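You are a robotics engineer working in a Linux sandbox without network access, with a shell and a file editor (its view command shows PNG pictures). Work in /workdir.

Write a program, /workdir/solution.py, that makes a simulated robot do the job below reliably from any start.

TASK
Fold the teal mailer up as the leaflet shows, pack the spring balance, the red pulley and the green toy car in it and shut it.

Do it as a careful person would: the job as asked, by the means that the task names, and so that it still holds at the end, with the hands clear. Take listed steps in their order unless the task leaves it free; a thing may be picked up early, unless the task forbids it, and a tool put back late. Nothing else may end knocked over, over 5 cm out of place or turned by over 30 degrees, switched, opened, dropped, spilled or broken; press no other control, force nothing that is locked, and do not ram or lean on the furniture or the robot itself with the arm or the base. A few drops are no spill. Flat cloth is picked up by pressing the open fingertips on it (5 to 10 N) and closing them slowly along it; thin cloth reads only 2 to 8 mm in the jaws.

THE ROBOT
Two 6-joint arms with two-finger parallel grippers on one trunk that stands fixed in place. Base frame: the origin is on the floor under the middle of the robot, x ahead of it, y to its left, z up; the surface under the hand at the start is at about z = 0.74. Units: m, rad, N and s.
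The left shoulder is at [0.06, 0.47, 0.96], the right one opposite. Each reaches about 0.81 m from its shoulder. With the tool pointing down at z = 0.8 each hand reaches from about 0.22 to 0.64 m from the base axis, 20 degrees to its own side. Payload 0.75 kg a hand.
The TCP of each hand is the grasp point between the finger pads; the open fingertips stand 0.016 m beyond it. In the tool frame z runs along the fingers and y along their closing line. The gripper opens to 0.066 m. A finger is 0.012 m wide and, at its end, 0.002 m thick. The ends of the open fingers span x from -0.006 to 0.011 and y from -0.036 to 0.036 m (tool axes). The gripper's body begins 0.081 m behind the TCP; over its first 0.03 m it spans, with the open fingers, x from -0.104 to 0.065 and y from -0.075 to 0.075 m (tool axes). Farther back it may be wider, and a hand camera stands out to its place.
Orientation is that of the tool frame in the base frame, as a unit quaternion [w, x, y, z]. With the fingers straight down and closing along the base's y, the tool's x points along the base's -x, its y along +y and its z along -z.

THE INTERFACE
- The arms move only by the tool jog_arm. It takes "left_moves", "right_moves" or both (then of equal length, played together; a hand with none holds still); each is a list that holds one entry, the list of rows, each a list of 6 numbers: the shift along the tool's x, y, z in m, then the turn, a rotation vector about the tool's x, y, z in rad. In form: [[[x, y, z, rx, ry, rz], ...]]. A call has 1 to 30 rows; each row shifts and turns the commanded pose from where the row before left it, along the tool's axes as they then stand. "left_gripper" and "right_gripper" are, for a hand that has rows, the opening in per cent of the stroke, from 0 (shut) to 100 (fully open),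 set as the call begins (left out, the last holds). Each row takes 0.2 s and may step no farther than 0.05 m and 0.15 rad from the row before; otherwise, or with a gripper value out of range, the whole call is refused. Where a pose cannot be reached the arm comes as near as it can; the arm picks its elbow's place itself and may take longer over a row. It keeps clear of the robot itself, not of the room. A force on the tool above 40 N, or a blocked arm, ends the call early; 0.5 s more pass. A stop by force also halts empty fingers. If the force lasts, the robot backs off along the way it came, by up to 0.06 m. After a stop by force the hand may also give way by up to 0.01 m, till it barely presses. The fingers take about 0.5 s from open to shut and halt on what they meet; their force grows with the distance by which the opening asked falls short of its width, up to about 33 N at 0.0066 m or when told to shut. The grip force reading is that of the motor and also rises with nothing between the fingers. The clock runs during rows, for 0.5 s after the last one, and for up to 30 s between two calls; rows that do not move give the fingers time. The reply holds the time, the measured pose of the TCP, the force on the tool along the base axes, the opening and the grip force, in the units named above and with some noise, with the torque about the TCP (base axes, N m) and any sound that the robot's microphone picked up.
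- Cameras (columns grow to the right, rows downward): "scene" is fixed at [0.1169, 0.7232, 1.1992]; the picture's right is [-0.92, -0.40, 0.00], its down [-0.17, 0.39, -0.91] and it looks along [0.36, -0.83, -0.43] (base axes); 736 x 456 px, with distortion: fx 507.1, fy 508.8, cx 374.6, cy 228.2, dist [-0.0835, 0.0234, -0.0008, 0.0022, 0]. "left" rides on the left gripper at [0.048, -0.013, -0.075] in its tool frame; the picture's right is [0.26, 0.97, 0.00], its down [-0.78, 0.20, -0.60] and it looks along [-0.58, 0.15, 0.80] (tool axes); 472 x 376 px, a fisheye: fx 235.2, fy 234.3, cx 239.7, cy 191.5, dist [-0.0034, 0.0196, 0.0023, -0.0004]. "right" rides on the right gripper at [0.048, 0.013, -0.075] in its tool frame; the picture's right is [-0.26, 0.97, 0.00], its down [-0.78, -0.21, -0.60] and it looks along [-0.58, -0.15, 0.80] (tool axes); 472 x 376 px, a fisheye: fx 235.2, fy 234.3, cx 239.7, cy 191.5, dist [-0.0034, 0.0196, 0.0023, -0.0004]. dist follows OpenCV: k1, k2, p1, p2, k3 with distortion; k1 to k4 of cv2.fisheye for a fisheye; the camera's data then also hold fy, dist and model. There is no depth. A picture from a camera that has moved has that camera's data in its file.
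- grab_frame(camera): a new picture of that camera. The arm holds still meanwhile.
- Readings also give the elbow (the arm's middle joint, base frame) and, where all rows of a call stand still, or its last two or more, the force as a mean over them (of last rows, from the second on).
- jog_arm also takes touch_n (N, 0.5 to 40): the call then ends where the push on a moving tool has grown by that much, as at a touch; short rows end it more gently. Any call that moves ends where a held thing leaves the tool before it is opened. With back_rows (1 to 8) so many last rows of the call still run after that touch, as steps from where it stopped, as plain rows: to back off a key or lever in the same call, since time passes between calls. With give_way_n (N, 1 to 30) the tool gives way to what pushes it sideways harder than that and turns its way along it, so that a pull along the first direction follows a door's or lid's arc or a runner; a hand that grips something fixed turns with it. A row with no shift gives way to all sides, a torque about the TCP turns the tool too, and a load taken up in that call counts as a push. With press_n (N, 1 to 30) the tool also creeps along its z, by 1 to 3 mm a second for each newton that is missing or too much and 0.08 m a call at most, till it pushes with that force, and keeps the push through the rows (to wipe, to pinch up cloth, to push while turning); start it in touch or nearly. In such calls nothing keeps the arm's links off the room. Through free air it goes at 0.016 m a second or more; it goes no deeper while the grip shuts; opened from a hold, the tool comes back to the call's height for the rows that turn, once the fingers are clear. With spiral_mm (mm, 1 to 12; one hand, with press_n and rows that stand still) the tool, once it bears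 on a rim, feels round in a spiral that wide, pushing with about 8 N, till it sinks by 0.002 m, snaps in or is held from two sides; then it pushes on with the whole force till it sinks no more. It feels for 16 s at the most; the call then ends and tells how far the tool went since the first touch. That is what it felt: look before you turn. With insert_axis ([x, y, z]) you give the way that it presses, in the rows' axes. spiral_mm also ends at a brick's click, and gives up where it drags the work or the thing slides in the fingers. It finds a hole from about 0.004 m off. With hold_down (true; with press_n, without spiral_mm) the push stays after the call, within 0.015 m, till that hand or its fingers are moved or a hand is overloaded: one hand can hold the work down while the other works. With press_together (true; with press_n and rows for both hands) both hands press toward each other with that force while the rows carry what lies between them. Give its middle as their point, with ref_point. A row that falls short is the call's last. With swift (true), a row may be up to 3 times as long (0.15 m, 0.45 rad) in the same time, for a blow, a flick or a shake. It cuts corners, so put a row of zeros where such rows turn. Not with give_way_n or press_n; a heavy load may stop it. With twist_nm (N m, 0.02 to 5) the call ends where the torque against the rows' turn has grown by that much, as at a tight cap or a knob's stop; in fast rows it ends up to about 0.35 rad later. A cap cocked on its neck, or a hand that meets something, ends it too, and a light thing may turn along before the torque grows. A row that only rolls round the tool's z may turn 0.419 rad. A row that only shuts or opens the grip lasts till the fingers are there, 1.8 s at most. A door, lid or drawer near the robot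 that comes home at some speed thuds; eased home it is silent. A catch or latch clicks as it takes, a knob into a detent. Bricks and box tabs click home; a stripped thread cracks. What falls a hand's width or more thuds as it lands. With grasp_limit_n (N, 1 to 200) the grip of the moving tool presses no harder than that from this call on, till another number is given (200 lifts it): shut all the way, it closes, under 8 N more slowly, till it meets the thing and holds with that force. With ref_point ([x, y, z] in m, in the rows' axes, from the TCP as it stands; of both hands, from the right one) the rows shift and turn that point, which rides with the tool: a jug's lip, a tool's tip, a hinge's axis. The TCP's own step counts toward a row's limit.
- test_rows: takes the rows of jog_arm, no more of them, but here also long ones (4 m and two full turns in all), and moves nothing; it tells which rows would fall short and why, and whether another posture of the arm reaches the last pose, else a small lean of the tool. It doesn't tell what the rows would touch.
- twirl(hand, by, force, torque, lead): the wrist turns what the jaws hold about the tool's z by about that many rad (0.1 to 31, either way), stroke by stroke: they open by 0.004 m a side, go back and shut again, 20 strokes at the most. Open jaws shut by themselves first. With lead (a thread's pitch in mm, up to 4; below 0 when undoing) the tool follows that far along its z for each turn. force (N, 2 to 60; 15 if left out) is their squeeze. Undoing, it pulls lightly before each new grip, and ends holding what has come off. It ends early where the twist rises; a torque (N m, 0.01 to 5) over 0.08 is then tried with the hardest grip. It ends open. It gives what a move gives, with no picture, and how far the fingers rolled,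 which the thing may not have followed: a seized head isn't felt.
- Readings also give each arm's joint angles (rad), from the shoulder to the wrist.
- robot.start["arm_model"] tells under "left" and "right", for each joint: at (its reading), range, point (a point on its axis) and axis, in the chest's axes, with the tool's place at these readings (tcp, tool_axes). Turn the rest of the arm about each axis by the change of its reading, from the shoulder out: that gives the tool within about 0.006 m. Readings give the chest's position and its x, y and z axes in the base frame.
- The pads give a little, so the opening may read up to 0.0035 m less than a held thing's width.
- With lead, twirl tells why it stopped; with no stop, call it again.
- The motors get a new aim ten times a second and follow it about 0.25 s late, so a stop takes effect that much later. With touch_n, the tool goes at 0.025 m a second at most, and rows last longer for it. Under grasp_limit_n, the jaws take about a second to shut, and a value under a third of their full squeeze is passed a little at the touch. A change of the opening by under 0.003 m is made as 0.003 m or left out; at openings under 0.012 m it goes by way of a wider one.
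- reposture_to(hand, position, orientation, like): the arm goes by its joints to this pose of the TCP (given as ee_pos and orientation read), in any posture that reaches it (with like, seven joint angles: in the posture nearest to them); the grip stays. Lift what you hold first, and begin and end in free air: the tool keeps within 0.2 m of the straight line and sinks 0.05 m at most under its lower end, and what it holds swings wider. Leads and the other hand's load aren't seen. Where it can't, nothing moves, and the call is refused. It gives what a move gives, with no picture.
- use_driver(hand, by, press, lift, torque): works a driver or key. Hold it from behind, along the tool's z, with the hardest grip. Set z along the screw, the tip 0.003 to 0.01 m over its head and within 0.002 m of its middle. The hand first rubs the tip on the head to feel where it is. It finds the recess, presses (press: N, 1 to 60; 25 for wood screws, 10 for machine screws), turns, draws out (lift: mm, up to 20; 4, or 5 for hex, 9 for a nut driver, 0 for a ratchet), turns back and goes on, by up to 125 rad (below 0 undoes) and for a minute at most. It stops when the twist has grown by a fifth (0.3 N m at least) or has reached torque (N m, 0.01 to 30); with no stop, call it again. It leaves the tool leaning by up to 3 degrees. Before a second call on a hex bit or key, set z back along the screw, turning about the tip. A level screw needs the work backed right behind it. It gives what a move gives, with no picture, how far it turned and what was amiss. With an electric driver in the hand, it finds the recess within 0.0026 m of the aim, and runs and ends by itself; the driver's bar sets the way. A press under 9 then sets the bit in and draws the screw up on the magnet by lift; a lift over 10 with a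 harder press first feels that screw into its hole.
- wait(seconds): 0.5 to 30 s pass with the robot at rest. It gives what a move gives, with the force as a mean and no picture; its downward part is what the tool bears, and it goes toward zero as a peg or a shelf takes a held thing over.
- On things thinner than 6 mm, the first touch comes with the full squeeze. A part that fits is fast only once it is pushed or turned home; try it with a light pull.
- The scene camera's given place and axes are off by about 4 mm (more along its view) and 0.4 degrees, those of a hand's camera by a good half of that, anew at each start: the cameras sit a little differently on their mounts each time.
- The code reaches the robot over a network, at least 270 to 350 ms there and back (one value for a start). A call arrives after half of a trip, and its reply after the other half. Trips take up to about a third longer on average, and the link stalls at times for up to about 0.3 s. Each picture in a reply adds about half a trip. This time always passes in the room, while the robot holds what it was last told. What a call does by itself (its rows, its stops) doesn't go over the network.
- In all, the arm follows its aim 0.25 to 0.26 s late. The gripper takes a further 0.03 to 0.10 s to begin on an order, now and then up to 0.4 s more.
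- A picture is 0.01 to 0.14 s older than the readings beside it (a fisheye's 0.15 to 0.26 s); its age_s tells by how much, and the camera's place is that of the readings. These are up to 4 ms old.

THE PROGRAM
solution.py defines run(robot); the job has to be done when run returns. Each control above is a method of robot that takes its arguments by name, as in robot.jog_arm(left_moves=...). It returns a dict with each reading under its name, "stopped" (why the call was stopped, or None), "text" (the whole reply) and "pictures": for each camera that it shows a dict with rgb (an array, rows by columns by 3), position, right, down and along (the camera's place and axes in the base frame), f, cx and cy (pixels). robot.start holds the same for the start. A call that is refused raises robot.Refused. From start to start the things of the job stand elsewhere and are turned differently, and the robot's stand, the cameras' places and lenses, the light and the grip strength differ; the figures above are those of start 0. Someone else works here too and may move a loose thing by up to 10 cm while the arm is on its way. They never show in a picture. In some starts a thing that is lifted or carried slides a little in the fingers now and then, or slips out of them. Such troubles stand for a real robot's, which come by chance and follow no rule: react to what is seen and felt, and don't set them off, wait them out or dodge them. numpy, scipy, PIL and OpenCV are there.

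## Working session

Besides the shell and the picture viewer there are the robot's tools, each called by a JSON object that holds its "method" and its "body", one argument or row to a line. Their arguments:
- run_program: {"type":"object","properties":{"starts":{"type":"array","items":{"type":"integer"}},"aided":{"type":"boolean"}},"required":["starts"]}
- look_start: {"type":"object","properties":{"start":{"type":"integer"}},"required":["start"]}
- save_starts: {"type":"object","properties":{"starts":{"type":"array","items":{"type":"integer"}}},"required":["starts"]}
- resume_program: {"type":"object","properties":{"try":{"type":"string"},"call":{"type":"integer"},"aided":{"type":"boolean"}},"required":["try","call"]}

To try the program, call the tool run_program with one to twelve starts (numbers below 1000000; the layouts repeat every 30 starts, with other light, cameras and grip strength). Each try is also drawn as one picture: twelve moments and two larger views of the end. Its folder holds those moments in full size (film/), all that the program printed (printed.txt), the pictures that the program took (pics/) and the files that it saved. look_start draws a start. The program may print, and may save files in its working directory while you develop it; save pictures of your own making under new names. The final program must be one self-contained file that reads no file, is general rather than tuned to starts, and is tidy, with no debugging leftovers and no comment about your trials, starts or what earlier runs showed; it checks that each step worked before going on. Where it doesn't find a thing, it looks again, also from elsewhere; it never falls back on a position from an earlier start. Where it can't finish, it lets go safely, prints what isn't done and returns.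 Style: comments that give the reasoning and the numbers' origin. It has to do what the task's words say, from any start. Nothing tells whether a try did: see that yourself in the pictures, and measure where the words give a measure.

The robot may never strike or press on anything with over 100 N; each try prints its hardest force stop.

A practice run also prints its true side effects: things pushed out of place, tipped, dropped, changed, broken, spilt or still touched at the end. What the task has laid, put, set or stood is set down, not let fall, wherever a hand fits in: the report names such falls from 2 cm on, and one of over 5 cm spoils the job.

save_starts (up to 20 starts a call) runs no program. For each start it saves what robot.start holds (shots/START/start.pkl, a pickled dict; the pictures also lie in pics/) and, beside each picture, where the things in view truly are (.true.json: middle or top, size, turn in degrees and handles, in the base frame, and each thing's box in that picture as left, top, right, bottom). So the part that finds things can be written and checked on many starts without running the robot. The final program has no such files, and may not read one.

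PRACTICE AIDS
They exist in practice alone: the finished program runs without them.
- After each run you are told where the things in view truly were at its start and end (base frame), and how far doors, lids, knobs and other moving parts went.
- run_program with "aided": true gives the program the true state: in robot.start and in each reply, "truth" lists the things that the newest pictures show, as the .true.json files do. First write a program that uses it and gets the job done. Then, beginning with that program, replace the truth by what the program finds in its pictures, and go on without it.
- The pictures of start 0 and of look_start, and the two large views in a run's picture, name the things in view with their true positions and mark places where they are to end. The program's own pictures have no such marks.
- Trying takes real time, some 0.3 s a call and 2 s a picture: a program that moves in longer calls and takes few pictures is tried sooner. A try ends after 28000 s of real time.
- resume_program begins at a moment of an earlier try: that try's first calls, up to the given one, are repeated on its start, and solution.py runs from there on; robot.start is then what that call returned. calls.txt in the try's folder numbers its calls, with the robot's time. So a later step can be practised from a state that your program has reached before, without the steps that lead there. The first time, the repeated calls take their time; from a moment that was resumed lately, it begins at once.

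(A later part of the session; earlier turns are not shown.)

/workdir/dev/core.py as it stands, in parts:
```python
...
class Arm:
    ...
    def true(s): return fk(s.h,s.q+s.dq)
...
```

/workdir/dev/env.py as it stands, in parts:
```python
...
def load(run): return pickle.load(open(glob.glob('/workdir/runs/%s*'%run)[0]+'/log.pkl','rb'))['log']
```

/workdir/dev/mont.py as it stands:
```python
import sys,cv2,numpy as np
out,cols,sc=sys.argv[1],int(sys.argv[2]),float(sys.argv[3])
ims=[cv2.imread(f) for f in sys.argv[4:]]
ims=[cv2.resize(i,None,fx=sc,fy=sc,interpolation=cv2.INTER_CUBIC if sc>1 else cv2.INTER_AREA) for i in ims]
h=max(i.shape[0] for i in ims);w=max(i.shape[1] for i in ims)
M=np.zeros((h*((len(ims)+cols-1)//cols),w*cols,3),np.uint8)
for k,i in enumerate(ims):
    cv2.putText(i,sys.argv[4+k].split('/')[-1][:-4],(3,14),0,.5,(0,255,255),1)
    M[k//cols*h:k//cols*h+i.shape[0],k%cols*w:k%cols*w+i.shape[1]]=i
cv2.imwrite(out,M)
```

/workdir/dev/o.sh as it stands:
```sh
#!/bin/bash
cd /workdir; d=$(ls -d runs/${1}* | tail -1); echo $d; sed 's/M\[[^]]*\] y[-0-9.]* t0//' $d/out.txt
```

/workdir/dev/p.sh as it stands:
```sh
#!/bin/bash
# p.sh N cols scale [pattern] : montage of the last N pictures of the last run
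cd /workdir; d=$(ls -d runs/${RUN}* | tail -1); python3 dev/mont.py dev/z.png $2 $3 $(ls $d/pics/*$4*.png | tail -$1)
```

```bash
cd /workdir; cat dev/core.py dev/dbg.py dev/mk.py dev/e2.py dev/chk.py dev/env.py
```

```text
HANDS=('left','right')
TABLE=.74
TIP=.016
def pitch_loads(h,q):
    T,e,w=fk(h,q,True); s=shoulder(h); d=A(np.cos(SIGN[h]*q[0]),np.sin(SIGN[h]*q[0]),0); c=w+T[:3,2]*.1
    return (.6*(e-s)+(w-s)+1.5*(c-s))@d,((w-e)+1.5*(c-e))@d
def dead_band(h,q):
    a,b=pitch_loads(h,q)
    return A(0,BAND[0]*a,BAND[1]*b,0,0,0),A(.0017,BAND[2]*a,BAND[3]*b,.003,.004,.003)
STIFF=A(60,290,250,30,90,20)
def jacobian(h,q,at=(0,0,TIP)):
    p=app(fk(h,q),at); return np.array([(app(fk(h,q+d),at)-p)/1e-5 for d in np.eye(6)*1e-5])
BAND=[.0154,.013,.0117,.014]
class Arm:
    def __init__(s,h,start):
        s.h=h; s.dq=np.zeros(6); s.mount=np.eye(4); s.cmd=T_(DOWN,A(*start[h+'_ee_pos'])+A(0,0,.006)); s.update(start)
        s.edge=np.zeros((3,6)); s.exact=False; s.push=np.zeros(3); s.at=A(0,0,TIP); s.side=np.zeros(6); s.goal=s.true(); s.grip=100
    def update(s,r):
        h=s.h; s.read=T_(q2R(r[h+'_orientation']),r[h+'_ee_pos']); s.q=ik(h,s.read,r[h+'_joint angles'][5]<0)
        if s.q is None: s.q=np.delete(r[h+'_joint angles'],2)
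        s.gap=r[h+'_finger_gap']; s.force=A(*r[h+'_force'])
    def true(s): return fk(s.h,s.q+s.dq)
    def plan(s,Ts,comp=True,push=None):
        """commanded poses for the true poses Ts"""
        out=[]; q0=s.q.copy(); side=s.side.copy()
        f0=s.push; s.push=f0 if push is None else A(*push)
        for i,T in enumerate(Ts):
            q=ik(s.h,T)
            if q is None: raise ValueError('unreachable %s %s'%(s.h,T[:3,3]))
            q=q-s.dq; d=q-q0
            if comp:
                mv=abs(d)>.001; side=np.where(mv,np.sign(d),side); q0=np.where(mv,q,q0)
            J=jacobian(s.h,q,s.at); give=J@(f0+(s.push-f0)*(i+1)/len(Ts))/STIFF; more=J@(s.push-f0)/STIFF
            if push is not None: side=np.where(~mv&(abs(more)>.002),np.sign(more),side)
            c,w=dead_band(s.h,q); out.append(fk(s.h,q+give-c+side*w-s.edge[side.astype(int),range(6)]))
        s.side=side
        return out
    def learn(s,q0,gain=.5):
        if not s.exact: return
        c,w=dead_band(s.h,s.q); e=s.q-ik(s.h,s.cmd)-c+s.side*w
        for j in range(6):
            k=int(s.side[j])
            if k and (s.q[j]-q0[j])*k>.001: s.edge[k,j]+=gain*np.clip(e[j]-s.edge[k,j],-.006,.006)
            elif k and (e[j]-s.edge[k,j])*k<0: s.edge[k,j]+=gain*np.clip(e[j]-s.edge[k,j],-.006,.006)
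        s.edge[0]=(s.edge[1]+s.edge[-1])/2
def between(a,b,t): return T_(a[:3,:3]@rotv(logr(a[:3,:3].T@b[:3,:3])*t),a[:3,3]*(1-t)+b[:3,3]*t)
def dist(a,b): return np.linalg.norm(a[:3,3]-b[:3,3]),np.linalg.norm(logr(a[:3,:3].T@b[:3,:3]))
class Rig:
    def __init__(s,robot):
        s.r=robot; s.arm={h:Arm(h,robot.start) for h in HANDS}; s.last=robot.start; s.n=0; s.log=[]; s.M=None; s.ang={}; s.views=[]
    def call(s,name,**kw):
        r=getattr(s.r,name)(**kw); s.n+=1
        if name!='grab_frame':
            s.last=r
            for a in s.arm.values(): a.update(r)
        return r
    def send(s,C,**kw):
        """C: hand -> commanded poses, equally many"""
        rows={h:[] for h in C}; poses={h:[] for h in C}; cur={h:s.arm[h].cmd for h in C}
        for i in range(len(next(iter(C.values())))):
            k=max(int(max(d/.045,a/.14))+1 for d,a in(dist(cur[h],C[h][i]) for h in C))
            for h in C:
                a=cur[h]
                for j in range(1,k+1):
                    b=between(a,C[h][i],j/k); d=inv(cur[h])@b; cur[h]=b; poses[h].append(b)
                    rows[h].append([float(v) for v in(*d[:3,3],*logr(d[:3,:3]))])
        n=len(rows[h])
        for a in range(0,n,30):
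            r=s.call('jog_arm',**{h+'_moves':[rows[h][a:a+30]] for h in C},**kw)
            notes=[ln for ln in r['text'].split('\n') if not ln.startswith(('clock','left_','right_','chest','left joints','right joints','stops so far'))]
            if notes: s.say('   !',' | '.join(notes)[:260])
            cut=bool(r['stopped']) or 'approached as far' in r['text']
            for h in C:
                s.arm[h].cmd=s.arm[h].read.copy() if cut else poses[h][min(a+29,n-1)]
                if cut: s.arm[h].goal=s.arm[h].true(); s.arm[h].side[:]=0
            if cut: break
        return not cut
    def move(s,left=None,right=None,step=.03,turn=.12,still=0,comp=True,free=False,push={},rows=1,tag='',**kw):
        q0={h:a.q for h,a in s.arm.items()}
        G={h:(T if isinstance(T,list) else [T]) for h,T in(('left',left),('right',right)) if T is not None}
        P={h:[] for h in G}
        for i in range(len(next(iter(G.values())))):
            a={h:G[h][i-1] if i else s.arm[h].goal for h in G}
            k=max(max(rows,int(max(d/step,t/turn)-1e-6)+1) for d,t in(dist(a[h],G[h][i]) for h in G))
            for h in G: P[h]+=[between(a[h],G[h][i],j/k) for j in range(1,k+1)]
        C={}
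        for h in G:
            C[h]=s.arm[h].plan(P[h],comp,push.get(h)); C[h]+=[C[h][-1]]*still; s.arm[h].goal=G[h][-1]
            if h+'_gripper' in kw: s.arm[h].grip=kw[h+'_gripper']
        ok=s.send(C,**kw); s.note(tag,G)
        if ok and free:
            for h in G: s.arm[h].learn(q0[h])
        return ok
    def settle(s,*hands,tol=.001,tries=2):
        for _ in range(tries):
            G={h:s.arm[h].goal for h in hands if dist(s.arm[h].true(),s.arm[h].goal)[0]>tol}
            if G: s.move(**G,free=True,tag='_settle')
    def anchor(s,h,T):
        a=s.arm[h]; T=fk(h,ik(h,T)-a.dq)
        s.call('reposture_to',hand=h,position=[float(v) for v in T[:3,3]],orientation=[float(v) for v in R2q(T[:3,:3])])
        a.cmd=T; a.goal=a.true(); a.side[:]=0; a.exact=True; s.note('anchor',[h])
    def look(s,cam,tag=''):
        r=s.call('grab_frame',camera=cam); c=dict(r['pictures'][cam]); c['name']=cam
        if cam in s.arm: c['q']=s.arm[cam].q.copy(); c['X']=inv(s.arm[cam].read)@camT(c); c['gap']=s.arm[cam].gap
        s.pic(c,r,tag)
        return c
    def cam_pose(s,c):
        if c['name'] not in s.arm: return camT(c)
        a=s.arm[c['name']]; return fk(a.h,c['q']+a.dq)@c['X']@a.mount
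def small(x): return T_(rotv(x[:3]),x[3:6])
def log6(T): return np.r_[logr(T[:3,:3]),T[:3,3]]
def flat_pose(x): return T_(rotv([0,0,x[2]]),[x[0],x[1],TABLE])
def yaw_of(M): return np.arctan2(M[1,0],M[0,0])
def add_view(g,c,reaches):
    C,res,N,Q,tg=fit_cam(c,inv(g.M)@g.cam_pose(c),reaches=reaches)
    if len(res)<80 or np.median(abs(res))>.7: g.say('bad view',len(res)); return
    N,Q,P,p,nn,seen,bg=outline(c,C,{}); k=seen&bg; off,ok=find_edges(tealness(c['rgb']),c['rgb'].astype(np.float32).mean(2),p[k],nn[k],3)
    P,p,nn=P[k][ok],p[k][ok],nn[k][ok]
    J=np.array([((proj(c,P,C@small(d))-p)*nn).sum(1)/1e-5 for d in np.eye(6)*1e-5]).T
    S=np.linalg.inv(J.T@J/2.**2)+np.diag([.003]*3+[.0005]*3)**2
    g.views.append(dict(h=c['name'],q=c['q'],X=c['X'],C=C,W=np.linalg.cholesky(np.linalg.inv(S)).T))
def calibrate(g):
    sig=A(.02,.02,.025,.04,.04,.03,.004,.004,.004,.002,.002,.002)
    def res(x):
        M=flat_pose(x[24:]); o=[x[:12]/sig,x[12:24]/sig]
        for v in g.views:
            y=x[:12] if v['h']=='left' else x[12:24]
            o.append(v['W']@log6(inv(M@v['C'])@fk(v['h'],v['q']+y[:6])@v['X']@small(y[6:])))
        return np.concatenate(o)
    x=np.r_[np.concatenate([np.r_[a.dq,log6(a.mount)] for a in g.arm.values()]),g.M[0,3],g.M[1,3],yaw_of(g.M)]
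    r=least_squares(res,x,loss='soft_l1',f_scale=2.,x_scale=.01); x=r.x
    for a,y in zip(g.arm.values(),(x[:12],x[12:24])): a.dq=y[:6]; a.mount=small(y[6:]); a.goal=a.true()
    g.M=flat_pose(x[24:]); return r
def hand_R(z,x): return toolR(z,x)
def survey(g):
    m=g.M[:3,3]
    for h in HANDS:
        s=-SIGN[h]; first=True
        for dx,dy,z,lean,roll in((.05,0,.93,(-.3,.45),0),(.07,.04,.85,(-.3,.15),-1.2),(.04,-.02,.84,(-.1,.8),-.2),(.08,0,.86,(-.3,.7),1.0),(.13,.0,.86,(-.55,.5),0)):
            p=A(m[0]+dx,m[1]+dy*s,z)
            for k in range(30):
                T=T_(toolR((lean[0],-s*lean[1],-1),(-np.cos(roll),-s*np.sin(roll),0)),p); q=ik(h,T)
                if q is not None and q[2]>.5: break
                p=p+unit((shoulder(h)-p)*[1,1,0])*.01
            if first: g.anchor(h,T)
            else: g.move(**{h:T},tag='_survey',free=True)
            add_view(g,g.look(h,'cal'),(30,20,12,6,3,3) if first else(16,10,6,3,3)); r=calibrate(g); first=False
        g.move(**{h:T_(toolR((0,-.3*s,-1),(-1,0,0)),(.35,m[1]+s*.27,.95))},tag='_park',free=True)
    g.say('cal',np.round(r.x*1e3,1).tolist(),'rms',np.round(r.fun[24:].std(),2))
import base64,zlib,traceback
np.set_printoptions(suppress=True,linewidth=200,precision=1)
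SHORT={'front wall':'front','back wall':'back','lid':'lid','left front ear':'fearL','right front ear':'fearR','left back ear':'bearL','right back ear':'bearR','left outer wall':'outerL','right outer wall':'outerR','left wall top':'topL','right wall top':'topR','left inner wall':'innerL','right inner wall':'innerR','left lid wing':'wingL','right lid wing':'wingR'}
OUT=[]
def truth_ang(tr): return {SHORT.get(t['name'][12:],t['name'][12:]):t['now'] for t in tr or [] if t['name'].startswith('teal mailer ') and 'now' in t}
def truth_str(tr):
    if not tr: return ''
    m=[t for t in tr if t['name']=='teal mailer']
    return (('M%s y%s t%s '%(m[0]['centre'],m[0]['yaw']+90,m[0]['tilt'])).replace('0.','.') if m else '')+' '.join('%s:%d'%(k,v) for k,v in sorted(truth_ang(tr).items()) if abs(v)>=2)
def _say(s,*a): OUT.append('%d '%s.n+' '.join(str(x) for x in a))
def _note(s,tag,G):
    s.log.append(dict(n=s.n,tag=tag,hands=list(G),truth=s.last.get('truth'),clock=s.last['clock'],M=s.M,arms={h:dict(q=a.q,cmd=a.cmd,goal=a.goal,true=a.true(),gap=a.gap,force=a.force,side=a.side.copy(),edge=a.edge.copy()) for h,a in s.arm.items()}))
    if tag[:1]!='_':
        Mi=inv(s.M) if s.M is not None else np.eye(4)
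        s.say(tag,*['%s at%s e%s F%s g%.1f'%(h[0],app(Mi@s.arm[h].true(),s.arm[h].at)*1e3,Mi[:3,:3]@(app(s.arm[h].true(),s.arm[h].at)-app(s.arm[h].goal,s.arm[h].at))*1e3,np.round(Mi[:3,:3]@s.arm[h].force).astype(int),s.arm[h].gap*1e3) for h in G],truth_str(s.last.get('truth')) if VERB else '')
def _pic(s,c,r,tag):
    s.log.append(dict(n=s.n,tag=tag,pic=c,truth=r.get('truth'),T=s.cam_pose(c),M=s.M,ang=dict(s.ang)))
    if tag not in('cal','_') and r.get('truth'): s.say('pic',c['name'],tag,truth_str(r.get('truth')))
Rig.say=_say;Rig.note=_note;Rig.pic=_pic
VERB=False
FAKE={h+k:v for h in HANDS for k,v in(('_ee_pos',[.3,0,1]),('_orientation',[0,0,1,0]),('_joint angles',[1]*7),('_finger_gap',0),('_force',[0,0,0]))}
STATES={}
def snapshot(g,name):
    d={k:v for k,v in g.__dict__.items() if k not in('r','log','last','arm')}; d['arm']={h:dict(a.__dict__) for h,a in g.arm.items()}
    STATES[name]=pickle.dumps(d); g.say('== state',name)
def restore(robot):
    g=Rig.__new__(Rig); d=pickle.loads(zlib.decompress(base64.b64decode(STATE))); arms=d.pop('arm'); g.__dict__.update(d); g.r=robot; g.log=[]; g.last=dict(robot.start,clock=0); g.arm={}
    for h in arms: a=Arm(h,robot.start if h+'_ee_pos' in robot.start else FAKE); a.__dict__.update(arms[h]); g.arm[h]=a
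    return g
def true_M(truth):
    T={t['name']:t for t in truth}; m=T['teal mailer']; return T_(Rz(m['yaw']+90),(*m['centre'][:2],.74))
def run(robot):
    g=restore(robot) if STATE else Rig(robot)
    try: main(g)
    except Exception: OUT.append(traceback.format_exc()[-900:]); print(OUT[-1][-300:])
    pickle.dump(dict(log=g.log,states=STATES),open('log.pkl','wb')); open('out.txt','w').write('\n'.join(OUT)+'\n')
def truth_M(tr):
    T={t['name']:t for t in tr}; a=[(0,0)]; b=[T['teal mailer']['centre'][:2]]; y=[]
    for n,p,ax in(('front wall',(-54,0),90),('back wall',(54,0),-90),('left outer wall',(0,88.2),0),('right outer wall',(0,-88.2),180)):
        t=T.get('teal mailer '+n)
        if t: a.append(p); b.append(t['pivot'][:2]); y.append((np.degrees(np.arctan2(t['axis'][1],t['axis'][0]))-ax+180)%360-180)
    R=Rz(np.mean(y+[T['teal mailer']['yaw']+90])); return T_(R,[*(np.mean(b,0)-R[:2,:2]@np.mean(a,0)/1e3),.74])
def cheat(g,cam='scene'):
    r=g.call('grab_frame',camera=cam); c=dict(r['pictures'][cam]); c['name']=cam
    if cam in g.arm: c['q']=g.arm[cam].q.copy(); c['X']=inv(g.arm[cam].read)@camT(c); c['gap']=g.arm[cam].gap
    Mt=truth_M(r['truth'])
    if not hasattr(g,'D'): g.D=g.M@inv(Mt)
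    M=g.D@Mt; d=log6(inv(g.M)@M); g.M=M; g.pic(c,r,'moved %.1f %.1f %.1fdeg'%(d[3]*1e3,d[4]*1e3,np.degrees(d[2])))
#!/usr/bin/env python3
# usage: mk.py exp.py [run_dir state_name]
import sys,pickle,zlib,base64,glob,os
os.chdir('/workdir/dev')
parts=open('parts.txt').read().split()
src=''.join(open(f).read() for f in parts+['dbg.py',sys.argv[1]])
st=None
if len(sys.argv)>2:
    d=glob.glob('/workdir/runs/%s*'%sys.argv[2])[0]
    raw=pickle.load(open(d+'/log.pkl','rb'))['states'][sys.argv[3]]; st=base64.b64encode(zlib.compress(raw)).decode()
    print('resume',os.path.basename(d),'call',pickle.loads(raw)['n'])
open('/workdir/solution.py','w').write(src+'\nSTATE=%r\n'%st); compile(src,'s','exec')
VERB=True
def main(g):
    L,R=Hand(g,'left'),Hand(g,'right'); cheat(g)
    raise_outer(L); cheat(g); snapshot(g,'raised')
    roll_side(L); cheat(g); g.look('left','home'); snapshot(g,'home')
    L.go(gap=40,still=2); L.by(z=70,tag='away'); cheat(g); g.look('left','away')
exec(open('/workdir/dev/env.py').read())
from scipy.spatial import cKDTree
def hexa(c0,c1,step=3.):
    """surface points between two quads"""
    c0,c1=np.array(c0,float),np.array(c1,float); out=[]
    n=int(np.linalg.norm(c1-c0,axis=1).max()/step)+2
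    for k,t in enumerate(np.linspace(0,1,n)):
        q=c0*(1-t)+c1*t
        for i in range(4):
            m=int(np.linalg.norm(q[i]-q[i-1])/step)+2; out.append(np.linspace(q[i-1],q[i],m))
        if k in(0,n-1):
            m=int(np.linalg.norm(q[1]-q[0])/step)+2; mm=int(np.linalg.norm(q[3]-q[0])/step)+2
            for s in np.linspace(0,1,m): out.append(np.linspace(q[0]*(1-s)+q[1]*s,q[3]*(1-s)+q[2]*s,mm))
    return np.vstack(out)
def quad(x0,x1,y0,y1,d): return [(x0,y0,16-d),(x1,y0,16-d),(x1,y1,16-d),(x0,y1,16-d)]
def gripper(gap):
    G={}
    for s,n in((1,'+'),(-1,'-')):
        q=lambda x0,x1,y0,y1,d:quad(x0,x1,s*(y0+gap/2),s*(y1+gap/2),d)
        G['tip'+n]=hexa(q(-3,8,0,2,0),q(-7,12,1,7,12),2)
        G['fing'+n]=np.vstack([hexa(q(-7,12,1,7,12),q(-24,27,5,25,60)),hexa(q(-24,27,5,25,60),q(-24,24,6,26,75)),hexa(q(-20,20,6,26,75),q(-20,20,6,26,92))])
    G['rail']=hexa(quad(-22,22,-76,76,92),quad(-22,22,-76,76,122),4)
    G['fish']=hexa(quad(22,65,-25,25,91),quad(22,65,-25,25,111),4)
    G['cam']=np.vstack([hexa([(-100,-22,-96),(-60,-22,-114),(-60,22,-114),(-100,22,-96)],[(-114,-22,-130),(-72,-22,-146),(-72,22,-146),(-114,22,-130)],4),hexa(quad(-70,-20,-15,15,135),quad(-70,-20,-15,15,155),4)])
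    G['wrist']=hexa(quad(-36,30,-22,22,100),quad(-35,35,-35,35,235),5)
    return {k:v/1e3 for k,v in G.items()}
def poly_dist(poly,q):
    a=np.asarray(poly,float); b=np.roll(a,-1,0); e=b-a; w=q[:,None]-a; t=np.clip((w*e).sum(2)/((e*e).sum(1)+1e-9),0,1)
    d=np.linalg.norm(w-t[...,None]*e,axis=2).min(1); return np.where(inside(poly,q),0,d)
def check(name,h,Ts,angs,gap,Ms=((.34,.06,0),(.34,.16,0)),lim=8,other=None):
    G=gripper(gap); res={}
    if isinstance(angs,dict): angs=[angs]*len(Ts)
    def add(k,d,i):
        if d<lim and(k not in res or d<res[k][0]): res[k]=(d,i)
    if other is not None: O=cKDTree(np.vstack([app(other[0],p) for p in gripper(other[1]).values()]))
    for i,(T,ang) in enumerate(zip(Ts,angs)):
        F=frames(ang)
        for gn,p in G.items():
            W=app(T,p); add((gn,'table'),W[:,2].min()*1e3,i)
            if other is not None: add((gn,'other'),O.query(W)[0].min()*1e3-10,i)
            B=app(T_(Rz(Ms[0][2]),(Ms[0][0],Ms[0][1],.74)),W); add((gn,'shelf'),np.maximum(B[:,0]-.175,B[:,2]-.835).min()*1e3,i)
            for n in PANELS:
                q=app(inv(F[n]),W)*1e3; dz=np.maximum(abs(q[:,2]-1.5)-1.5,0); k=dz<lim
                if k.any(): add((gn,n),np.hypot(poly_dist(PANELS[n][3],q[k,:2]),dz[k]).min(),i)
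    out=name+': '+' '.join('%s/%s %.0f@%d'%(*k,*v) for k,v in res.items())
    for m in Ms:
        qs=[ik(h,T_(Rz(m[2]),(m[0],m[1],.74))@T) for T in Ts]
        if any(q is None for q in qs): out+='\n   y%.2f unreachable'%m[1]; continue
        qs=np.array(qs); mg=np.minimum(qs-QLO,QHI-qs).min(0)
        out+='\n   y%.2f elbow %.2f..%.2f q3 %.1f..%.1f q4 %.2f..%.2f roll %.1f..%.1f%s'%(m[1],qs[:,2].min(),qs[:,2].max(),qs[:,3].min(),qs[:,3].max(),qs[:,4].min(),qs[:,4].max(),qs[:,5].min(),qs[:,5].max(),' LIMIT' if mg.min()<.08 else '')
    print(out)
def Q(R,p,at=(0,0,TIP)): return T_(R,A(*p)/1e3-R@A(*at))
def cs(a): return np.cos(np.radians(a)),np.sin(np.radians(a))
import sys,os,glob
for f in open('/workdir/dev/parts.txt').read().split(): exec(open('/workdir/dev/'+f).read())
np.set_printoptions(suppress=True,linewidth=200,precision=2)
def plots(series,out='/workdir/dev/z.png',cols=3,w=500,h=300):
    ims=[]
    for title,sets in series:
        im=np.full((h,w,3),255,np.uint8); X=np.concatenate([np.asarray(s[0],float) for s in sets]); Y=np.concatenate([np.asarray(s[1],float) for s in sets])
        x0,x1,y0,y1=X.min(),X.max()+1e-9,Y.min(),Y.max()+1e-9
        f=lambda x,y:(int(45+(x-x0)/(x1-x0)*(w-55)),int(h-20-(y-y0)/(y1-y0)*(h-40)))
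        for t in np.linspace(0,1,5):
            y=y0+t*(y1-y0); cv2.line(im,f(x0,y),f(x1,y),(220,220,220)); cv2.putText(im,'%.3g'%y,(0,f(x0,y)[1]+4),0,.4,(0,0,0))
            x=x0+t*(x1-x0); cv2.putText(im,'%.3g'%x,(f(x,y0)[0]-20,h-4),0,.4,(0,0,0))
        for k,s in enumerate(sets):
            col=[(0,0,255),(255,0,0),(0,160,0),(0,0,0),(255,0,255),(0,160,220)][k%6]
            for x,y in zip(s[0],s[1]): cv2.circle(im,f(x,y),2,col,-1)
        cv2.putText(im,title,(50,14),0,.5,(0,0,0)); ims.append(im)
    while len(ims)%cols: ims.append(np.full((h,w,3),255,np.uint8))
    cv2.imwrite(out,np.vstack([np.hstack(ims[i:i+cols]) for i in range(0,len(ims),cols)]))
def axes(h,q):
    s=SIGN[h]; T,e,w=fk(h,q,True); R=rotv([0,0,s*q[0]]); y=R[:,1]; f=unit(w-e)
    return np.array([[0,0,s],y,y,s*f,rotv(s*f*q[3])@y,s*T[:3,2]]),np.array([shoulder(h),shoulder(h),e,w,w,w]),T,e,w
def levers(h,q):
    ax,pt,T,e,w=axes(h,q); g=A(0,0,-1)
    pts=[(e,1),(w,2),(w+T[:3,2]*.1,5)]
    return np.array([[np.dot(np.cross(p-pt[j],g),ax[j]) if j<=m else 0 for p,m in pts]+[np.dot(np.cross(T[:3,0],g),ax[j])] for j in range(6)])
def true_M(truth):
    T={t['name']:t for t in truth}; m=T['teal mailer']; a=[];b=[]
    flat={'front wall':(-83.5,0),'back wall':(83.5,0),'left outer wall':(0,117.8),'right outer wall':(0,-117.8),'lid':(165.4,0),'left inner wall':(0,183.1),'right inner wall':(0,-183.1),'left front ear':(-82.1,108.7),'right front ear':(-82.1,-108.7),'left back ear':(82.1,108.7),'right back ear':(82.1,-108.7),'left wall top':(0,150.7),'right wall top':(0,-150.7)}
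    for n,p in flat.items():
        if 'teal mailer '+n in T: a.append(A(*p)/1e3); b.append(T['teal mailer '+n]['centre'][:2])
    a=np.array(a+[(0,0)]);b=np.array(b+[m['centre'][:2]]); ca,cb=a.mean(0),b.mean(0); u,v=a-ca,b-cb
    yaw=np.arctan2((u[:,0]*v[:,1]-u[:,1]*v[:,0]).sum(),(u*v).sum()); R=rotv([0,0,yaw])
    return T_(R,[*(cb-R[:2,:2]@ca),.74])
def load(run): return pickle.load(open(glob.glob('/workdir/runs/%s*'%run)[0]+'/log.pkl','rb'))['log']
```

```bash
cd /workdir; dev/o.sh 027; ls runs/027*/pics runs/027*/film; dev/p.sh 6 3 1.0
```

```text
runs/027_start23
144 pic scene moved 0.0 0.0 0.0deg  back:74 bearL:98 fearL:95 front:74 innerL:92 topL:5
149 pinch l at[ -3.9 150.1  31.9] e[ 0.1 -1.5  1.4] F[-2  0  2] g1.9  back:74 bearL:98 fearL:95 front:74 innerL:90 topL:3
150 carry30 l at[ -3.6 141.1  62.1] e[ 0.4 -0.1 -1.1] F[ 1  0 -5] g1.9  back:74 bearL:98 fearL:95 front:74 innerL:66 outerL:27 topL:3
151 carry76 l at[-3.7 98.6 94.3] e[0.3 0.5 1.1] F[-5  7  3] g1.9  back:74 bearL:98 fearL:95 front:74 innerL:26 outerL:73 topL:2
153 dwelt l at[-3.3 98.3 94.8] e[0.7 0.2 1.6] F[ 1 -2  1] g1.9  back:74 bearL:98 fearL:95 front:74 innerL:26 outerL:73 topL:2
155 open l at[ -4.4 128.2  76.7] e[-0.4 -0.8  0.2] F[ 3 -3 -3] g50.1  back:74 bearL:98 fearL:95 front:74 innerL:54 outerL:41 topL:2
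156 off l at[ -5.  128.3 133. ] e[-1.  -0.7  1.6] F[ 1 -1 -4] g50.1  back:74 bearL:98 fearL:95 front:74 innerL:54 outerL:41 topL:2
157 pic scene moved 0.0 0.0 0.0deg  back:74 bearL:98 fearL:95 front:74 innerL:54 outerL:41 topL:2
157 == state raised
158    ! left hand out of reach, approached as far as the arm can: row 5 (row 5: joint 6 at its end (1 is at the shoulder); short by 0.003 m and 0.017 rad)
159 repress r at[-17.6 -11.    3.8] e[-1.3 -1.1  0.8] F[ 0  1 21] g0.0  back:74 bearL:98 fearL:95 front:74 innerL:54 outerL:41 topL:2
160    ! left hand out of reach, approached as far as the arm can: row 2 (row 2: joint 6 at its end (1 is at the shoulder); short by 0.02 m and 0.017 rad)
161 repress r at[-17.5 -11.1   3.9] e[-1.3 -1.2  0.9] F[ 1  2 22] g0.0  back:74 bearL:98 fearL:95 front:74 innerL:54 outerL:41 topL:2
162 ell l at[ -0.4 124.5  74.3] e[ 3.6 -3.1  2.5] F[-3  2  2] g47.0  back:74 bearL:98 fearL:95 front:74 innerL:85 outerL:45 topL:5
163 ell l at[-0.9 87.6 59.9] e[ 3.1 -2.9  3.1] F[-3  2  2] g47.4  back:74 bearL:98 fearL:95 front:74 innerL:101 outerL:66 topL:8
164 ell l at[ 0.7 65.9 55.6] e[ 4.7 -1.7  3.8] F[-3  3  2] g47.5  back:74 bearL:98 fearL:95 front:74 innerL:92 outerL:89 topL:6
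165 == state level
166 roll l at[ 0.5 66.5 45.9] e[ 4.5 -1.9  4.2] F[-2  2  2] g44.2  back:74 bearL:98 fearL:95 front:74 innerL:106 outerL:89 topL:8
169 roll l at[-0.4 63.5 44.4] e[ 3.6 -8.3 10.9] F[-5  4 13] g39.4  back:75 bearL:106 fearL:101 front:74 innerL:116 outerL:93
170 roll l at[ 1.9 69.2 36.5] e[ 5.9 -8.7 10.1] F[-3  2 11] g28.2  back:75 bearL:90 fearL:89 front:74 innerL:126 outerL:90 topL:15
171 roll l at[ 2.2 70.9 35.5] e[  6.2 -11.6  11.5] F[-1  0 10] g23.7  back:75 bearL:89 fearL:89 front:74 innerL:124 outerL:90 topL:24
172 home l at[ 2.1 71.7 34.5] e[  6.1 -13.3  12.5] F[ 2 -5 16] g22.1  back:75 bearL:89 fearL:89 front:75 innerL:122 outerL:90 topL:29
173 pic scene moved 1.2 -4.9 -0.5deg  back:76 bearL:89 fearL:89 front:75 innerL:122 outerL:90 topL:30
174 pic left home  back:76 bearL:89 fearL:89 front:75 innerL:122 outerL:90 topL:30
174 == state home
175    ! left hand out of reach, approached as far as the arm can: row 1 (row 1: the arm can't take that pose from this posture; short by 0.0 m and 0.052 rad)
176 away l at[-3.9 85.1 99.6] e[-3.7  8.6 -5.1] F[ 0  0 -3] g40.2  back:76 bearL:87 fearL:86 front:75 innerL:68 outerL:51 topL:13
177 pic scene moved -1.4 -4.0 -0.2deg  back:76 bearL:87 fearL:86 front:75 innerL:67 outerL:51 topL:13
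178 pic left away  bearL:87 fearL:86 front:75 innerL:67 outerL:51 topL:13
runs/027_start23/film:
00_286s.png
01_301s.png
02_318s.png
03_345s.png
04_350s.png
05_351s.png
06_373s.png
07_379s.png
08_391s.png
09_404s.png
10_408s.png
11_409s.png

runs/027_start23/pics:
179_scene.json
179_scene.png
180_scene.json
180_scene.png
194_scene.json
194_scene.png
202_scene.json
202_scene.png
210_scene.json
210_scene.png
211_left.json
211_left.png
214_scene.json
214_scene.png
215_left.json
215_left.png
```

View /workdir/dev/z.png

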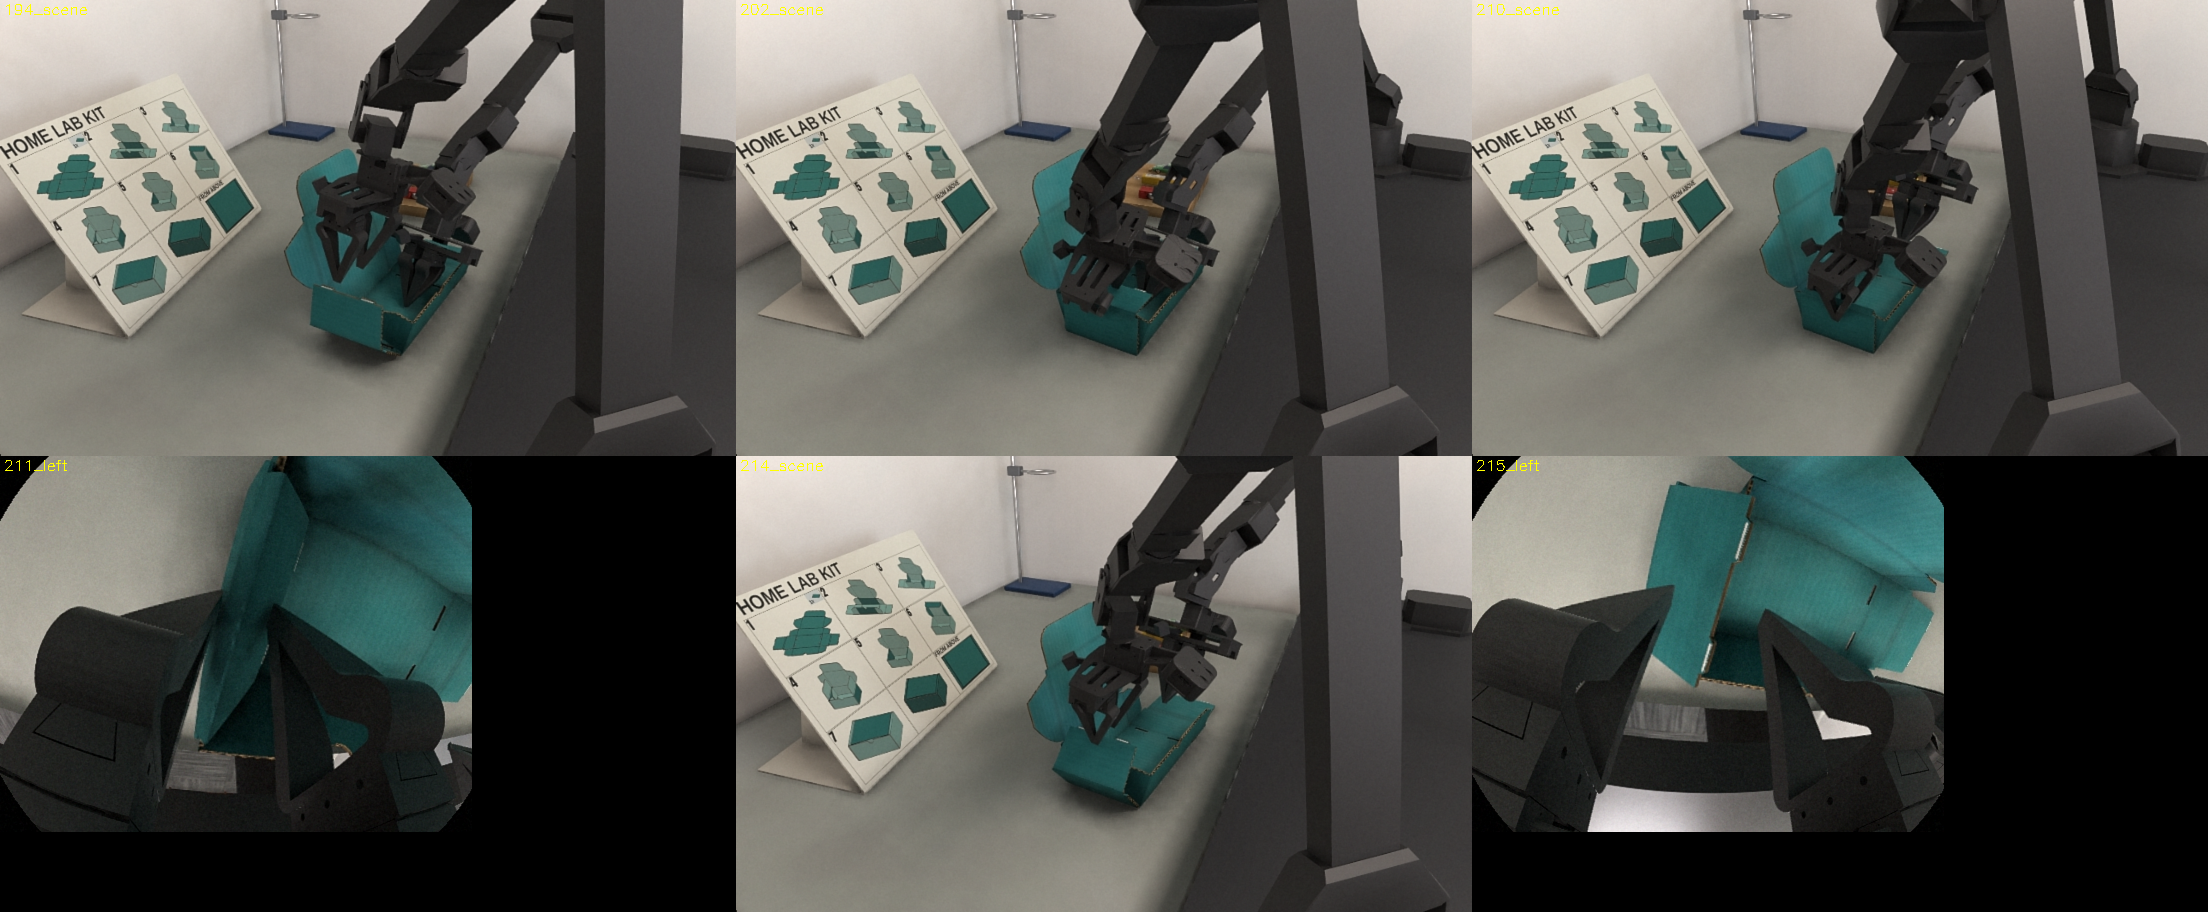

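```bash
cd /workdir; python3 - <<'E'
import json
d=json.load(open('shots/23/pics/000_scene.true.json'))
for t in d['things']:
    if 'mailer' in t['name'] and ('left' in t['name'] or t['name'].count(' ')<3): print({k:v for k,v in t.items() if k!='box'})
E
dev/o.sh 026 | cut -c1-150; dev/o.sh 025 | tail -22 | cut -c1-150
```

```text
{'name': 'teal mailer', 'centre': [0.343, 0.072, 0.741], 'size': [0.176, 0.108, 0.003], 'yaw': -95.0, 'tilt': 0, 'foot_top_z': [0.74, 0.743]}
{'name': 'teal mailer inside', 'top': [0.347, 0.071, 0.743], 'size': [0.132, 0.081], 'yaw': -95.0}
{'name': 'teal mailer lid', 'centre': [0.508, 0.056, 0.741], 'moves': 'turns', 'axis': [-0.09, -1.0, 0.0], 'pivot': [0.455, 0.061, 0.741], 'now': -0.0, 'shut_open': [90.0, 0.0]}
runs/026_start23
120 pic scene moved 0.0 0.0 0.0deg  back:74 bearL:98 fearL:95 front:74
127 touch l at[  0.5 217.3  -0.5] e[ 0.5 -0.7 -0.1] F[-1  2  3] g65.9  back:74 bearL:98 fearL:95 front:74
128 side l at[ -1.6 208.3  -0.5] e[-1.6 -1.7 -0.1] F[-5 14  8] g65.9  back:74 bearL:98 fearL:95 front:74
129 up l at[ -1.5 208.2   7.5] e[-1.5 -0.2  0.9] F[ 1 12 -3] g65.9  back:74 bearL:98 fearL:95 front:74 outerL:3
130 arc l at[ -1.  196.6  37.3] e[-1.  -0.1  0.8] F[-2  8  1] g65.9  back:74 bearL:98 fearL:95 front:74 innerL:23 topL:14
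132 off l at[ -0.8 220.7  30.7] e[-0.8 -1.9  0.3] F[ 4 -2 -3] g65.9  back:74 bearL:98 fearL:95 front:74 innerL:6
134 again l at[ -3.6 207.7   1.6] e[ 0.4  0.5 -1.4] F[-4  5  1] g65.9  back:74 bearL:98 fearL:95 front:74 innerL:5
135 c50 l at[ -1.6 189.9  34.6] e[2.4 2.3 0.6] F[ 0  3 -2] g65.9  back:74 bearL:98 fearL:95 front:74 innerL:31 topL:14
136 c88 l at[ -3.3 156.7  49.3] e[ 0.7  1.1 -0.5] F[-2  4  1] g65.9  back:74 bearL:98 fearL:95 front:74 innerL:50 outerL:13 topL:14
137 c130 l at[ -2.4 125.2  41.6] e[1.6 0.2 2. ] F[-3  5  2] g65.9  back:74 bearL:98 fearL:95 front:74 innerL:112 outerL:10 topL:12
138 c172 l at[ -1.8 109.6  12.8] e[ 2.2  1.7 -0.2] F[-2  4  4] g65.9  back:74 bearL:98 fearL:95 front:74 innerL:154 topL:13
140 dwelt l at[ -2.7 108.5  13.1] e[1.3 0.7 0. ] F[ 5 -2 -2] g65.9  back:74 bearL:98 fearL:95 front:74 innerL:154 topL:14
142 sprung l at[ -2.3 157.1  88.6] e[ 1.7 -0.7  1. ] F[ 0  0 -3] g65.9  back:74 bearL:98 fearL:95 front:74 innerL:92 topL:5
143 pic scene moved 0.1 -1.0 0.0deg  back:74 bearL:98 fearL:95 front:74 innerL:92 topL:5
143 == state creased
148 ell l at[ -4.4 118.7  64.6] e[-0.4 -1.7  1.1] F[-2  2  0] g65.9  back:74 bearL:98 fearL:95 front:74 innerL:92 topL:5
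149 ell l at[-3.6 86.4 69.2] e[ 0.4 -2.4  2.3] F[-3  2  0] g65.9  back:74 bearL:98 fearL:95 front:74 innerL:92 topL:5
150 ell l at[-3.4 61.  59.8] e[ 0.6 -0.2  0.8] F[-1  3  1] g65.9  back:74 bearL:98 fearL:95 front:74 innerL:92 topL:5
153 roll l at[-3.6 69.8 50.6] e[ 0.4 -2.7  1.2] F[-3  2  0] g46.1  back:74 bearL:98 fearL:95 front:74 innerL:92 topL:5
154 roll l at[-4.7 72.8 37.9] e[-0.7  0.7  0.2] F[ 1 -1  3] g37.0  back:74 bearL:98 fearL:95 front:74 innerL:92 topL:5
155 roll l at[-4.2 78.6 26.7] e[-0.2  0.5 -0.1] F[1 0 2] g23.0  back:74 bearL:98 fearL:95 front:74 innerL:92 topL:5
156 roll l at[-5.3 82.5 22.8] e[-1.3 -0.6 -0.4] F[1 0 2] g14.1  back:74 bearL:98 fearL:95 front:74 innerL:92 topL:5
157 home l at[-4.5 84.2 24.3] e[-0.5 -0.2  1.7] F[ 4 -3 -2] g4.0  back:74 bearL:98 fearL:90 front:74 innerL:92 topL:5
158 pic scene moved 0.5 1.0 0.0deg  back:74 bearL:98 fearL:90 front:74 innerL:92 topL:5
159 pic left home  back:74 bearL:98 fearL:90 front:74 innerL:92 topL:5
159 == state home
161 away l at[-2.3 81.2 95.2] e[ 2.2 -2.1  2.6] F[ 0  0 -3] g40.0  back:74 bearL:98 fearL:90 front:74 innerL:92 topL:5
162 pic scene moved 0.1 0.1 0.0deg  bearL:98 fearL:90 front:74 innerL:92 topL:5
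163 pic left away  bearL:98 fearL:90 front:74 innerL:92 topL:5
129 arc l at[ -3.2 158.6  60.3] e[ -3.2 -17.5   5.9] F[-2  0 -2] g65.9  back:74 bearL:98 fearL:95 front:74 innerL:27
130 down l at[ -3.8 149.   47.1] e[ 0.2 -6.4  1.2] F[-2  3  2] g65.9  back:74 bearL:98 fearL:95 front:74 innerL:27
131 c130 l at[ -5.2 118.9  40.4] e[-1.2 -7.4  2.3] F[-2  2  1] g65.9  back:74 bearL:98 fearL:95 front:74 innerL:27
132 c172 l at[ -4.9 108.3  12. ] e[-0.9 -1.5 -0.9] F[-3  2  2] g65.9  back:74 bearL:98 fearL:95 front:74 innerL:27
134 dwelt l at[ -7.6 110.4  10.4] e[-3.6  0.6 -2.4] F[ 2 -3 -3] g65.9  back:74 bearL:98 fearL:95 front:74 innerL:27
136 sprung l at[ -1.9 156.8  87.5] e[ 2.1 -0.8  1.9] F[ 0  0 -2] g65.9  back:74 bearL:98 fearL:95 front:74 innerL:27
137 pic scene moved 0.1 -1.2 0.0deg  back:74 bearL:98 fearL:95 front:74 innerL:27
137 == state creased
140 ell l at[ -4.3 119.5  64.7] e[-0.3 -0.8  1.2] F[-3  2  0] g65.9  back:74 bearL:98 fearL:95 front:74 innerL:27
141 ell l at[-2.9 86.7 68.5] e[ 1.1 -2.   1.6] F[-4  3  1] g65.9  back:74 bearL:98 fearL:95 front:74 innerL:27
142 ell l at[-3.2 59.5 60.4] e[ 0.8 -1.7  1.5] F[-3  3  1] g65.9  back:74 bearL:98 fearL:95 front:74 innerL:27
145 roll l at[-2.1 71.8 49.6] e[ 1.9 -0.7  0.2] F[-2  2  1] g46.1  back:74 bearL:98 fearL:95 front:74 innerL:27
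146 roll l at[-3.9 72.1 36.4] e[ 0.1 -0.  -1.4] F[1 0 2] g37.0  back:74 bearL:98 fearL:95 front:74 innerL:27
147 roll l at[-4.9 78.4 26. ] e[-0.9  0.3 -0.8] F[ 0 -1  2] g23.0  back:74 bearL:98 fearL:95 front:74 innerL:27
148 roll l at[-5.3 82.8 21.4] e[-1.3 -0.3 -1.8] F[ 2 -1  2] g14.1  back:74 bearL:98 fearL:95 front:74 innerL:27
149 home l at[-3.9 85.7 20.5] e[ 0.1  1.3 -2.1] F[ 3 -4 -3] g4.0  back:74 bearL:98 fearL:89 front:74 innerL:27
150 pic scene moved 0.9 1.7 0.0deg  back:74 bearL:98 fearL:89 front:74 innerL:27
151 pic left home  back:74 bearL:98 fearL:89 front:74 innerL:27
151 == state home
153 away l at[-2.3 80.3 93.7] e[ 2.5 -2.4  1.1] F[ 0 -1 -3] g40.0  back:74 bearL:98 fearL:89 front:74
154 pic scene moved 0.0 0.0 0.0deg  back:74 bearL:98 fearL:89 front:74
155 pic left away  back:74 bearL:98 fearL:89 front:74
```

```bash
cd /workdir; dev/o.sh 024 | tail -32 | cut -c1-170
```

```text
111 ear140 l at[34.5 64.5 26.8] e[1.2 2.5 1.9] F[-3  2  2] g0.0  back:60 bearL:129 fearL:99 front:64
112 ear175 l at[51.2 50.3 19.1] e[1.2 0.5 1.6] F[-4  2  3] g0.0  back:55 bearL:168 fearL:99 front:64
114 earback l at[ 30.6 161.1  82.7] e[-2.1  0.  -1.9] F[ 3  0 -3] g0.0  back:55 bearL:86 fearL:99 front:64
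115 pic scene moved -0.4 -0.2 0.0deg  back:55 bearL:86 fearL:99 front:64
115 == state earsL
120 touch l at[ -2.4 218.4  -0.2] e[-2.4  0.4  0.2] F[1 0 6] g65.9  back:55 bearL:86 fearL:99 front:64
121 side l at[ -2.3 208.4   0. ] e[-2.3 -1.6  0.4] F[-3 11  4] g65.9  back:55 bearL:86 fearL:99 front:64
122 up l at[ -2.  208.3   5.9] e[-2.  -0.1 -0.7] F[-2 10 -4] g65.9  back:55 bearL:86 fearL:99 front:64 outerL:2
123 arc l at[ -1.1 191.4  43.2] e[-1.1 -2.7  3.3] F[-2  7  2] g65.9  back:55 bearL:86 fearL:99 front:64 innerL:30 topL:14
125 off l at[  0.2 221.2  39.5] e[ 0.2  0.5 -0.1] F[ 4 -2 -3] g65.9  back:55 bearL:86 fearL:99 front:64 innerL:10
130 scoop l at[  0.4 174.8  25.6] e[ 0.4  1.9 -1.5] F[-2  1  2] g65.9  back:55 bearL:86 fearL:99 front:64 innerL:11
131 under l at[  1.9 130.5  36.8] e[1.9 2.6 0.2] F[ 0  2 -4] g65.9  back:55 bearL:86 fearL:99 front:64 innerL:18 outerL:10 topL:6
132 outer60 l at[ 2.1 97.8 67.5] e[ 2.1  5.4 -1. ] F[ 0  3 -4] g65.9  back:55 bearL:86 fearL:99 front:64 innerL:12 outerL:52
133 outer94 l at[ 2.5 63.8 76.1] e[ 2.5 -0.3  0.1] F[-3  3  1] g65.9  back:55 bearL:91 fearL:99 front:64 innerL:12 outerL:91
135 left it l at[ -0.1 172.5 117.3] e[-0.1  0.   1.9] F[ 4  0 -2] g65.9  back:55 bearL:86 fearL:99 front:64 innerL:12 outerL:42
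137 curl l at[ 4.  68.  61.9] e[4.  2.  3.9] F[-2  3  2] g0.0  back:55 bearL:131 fearL:147 front:63 innerL:12 outerL:108 topL:2
138 uncurl l at[  2.7 203.  110. ] e[ 2.7  3.  -0. ] F[ 0  0 -3] g0.0  back:54 bearL:86 fearL:99 front:62 innerL:12 outerL:52
139 pic scene moved 0.3 -1.2 0.0deg  back:54 bearL:86 fearL:99 front:62 innerL:12 outerL:52
139 == state raised
145 curl l at[ 2.  99.1 62.2] e[2.  0.1 4.2] F[-4  5  8] g65.8  back:54 bearL:135 fearL:149 front:62 innerL:17 outerL:110 topL:4
146 roll l at[ 2.  85.6 59.7] e[ 2.  -2.4  7.7] F[-3  4 12] g51.4  back:53 bearL:152 fearL:158 front:56 innerL:16 outerL:115 topL:6
147 roll l at[ 2.4 68.8 50.1] e[2.4 0.3 6.1] F[-2  4 10] g42.4  back:47 bearL:156 fearL:157 front:48 innerL:16 outerL:121 topL:72
148 roll l at[ 3.5 62.2 41. ] e[ 3.5 -8.8  9. ] F[ 0 -5 14] g38.6  back:43 bearL:148 fearL:151 front:44 innerL:13 outerL:121 topL:92
149 roll l at[ 3.7 56.3 40.4] e[  3.7 -21.7  18.4] F[ 2 -9 21] g25.4  back:42 bearL:147 fearL:150 front:44 innerL:13 outerL:120 topL:94
150 roll l at[ 3.7 55.1 40.6] e[  3.7 -28.4  21.6] F[  1 -10  27] g21.4  back:41 bearL:147 fearL:151 front:44 innerL:11 outerL:120 topL:96
151 home l at[ 3.7 57.  43.1] e[  3.7 -28.   24.1] F[  3 -13  13] g20.0  back:38 bearL:144 fearL:148 front:42 innerL:10 outerL:117 topL:98
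152 pic scene moved -0.2 0.2 0.0deg  back:38 bearL:144 fearL:148 front:42 innerL:10 outerL:117 topL:98
153 pic left home  back:38 bearL:144 fearL:148 front:42 innerL:10 outerL:117 topL:98
153 == state home
155 away l at[-0.2 86.3 87.7] e[-0.5  1.4 -1.3] F[ 0  0 -3] g39.8  back:47 bearL:89 fearL:100 front:56 innerL:16 outerL:73 topL:57
156 pic scene moved -0.0 0.2 0.0deg  back:48 bearL:88 fearL:99 front:56 innerL:16 outerL:73 topL:57
157 pic left away  back:48 bearL:88 fearL:99 front:56 innerL:16 outerL:73 topL:57
```

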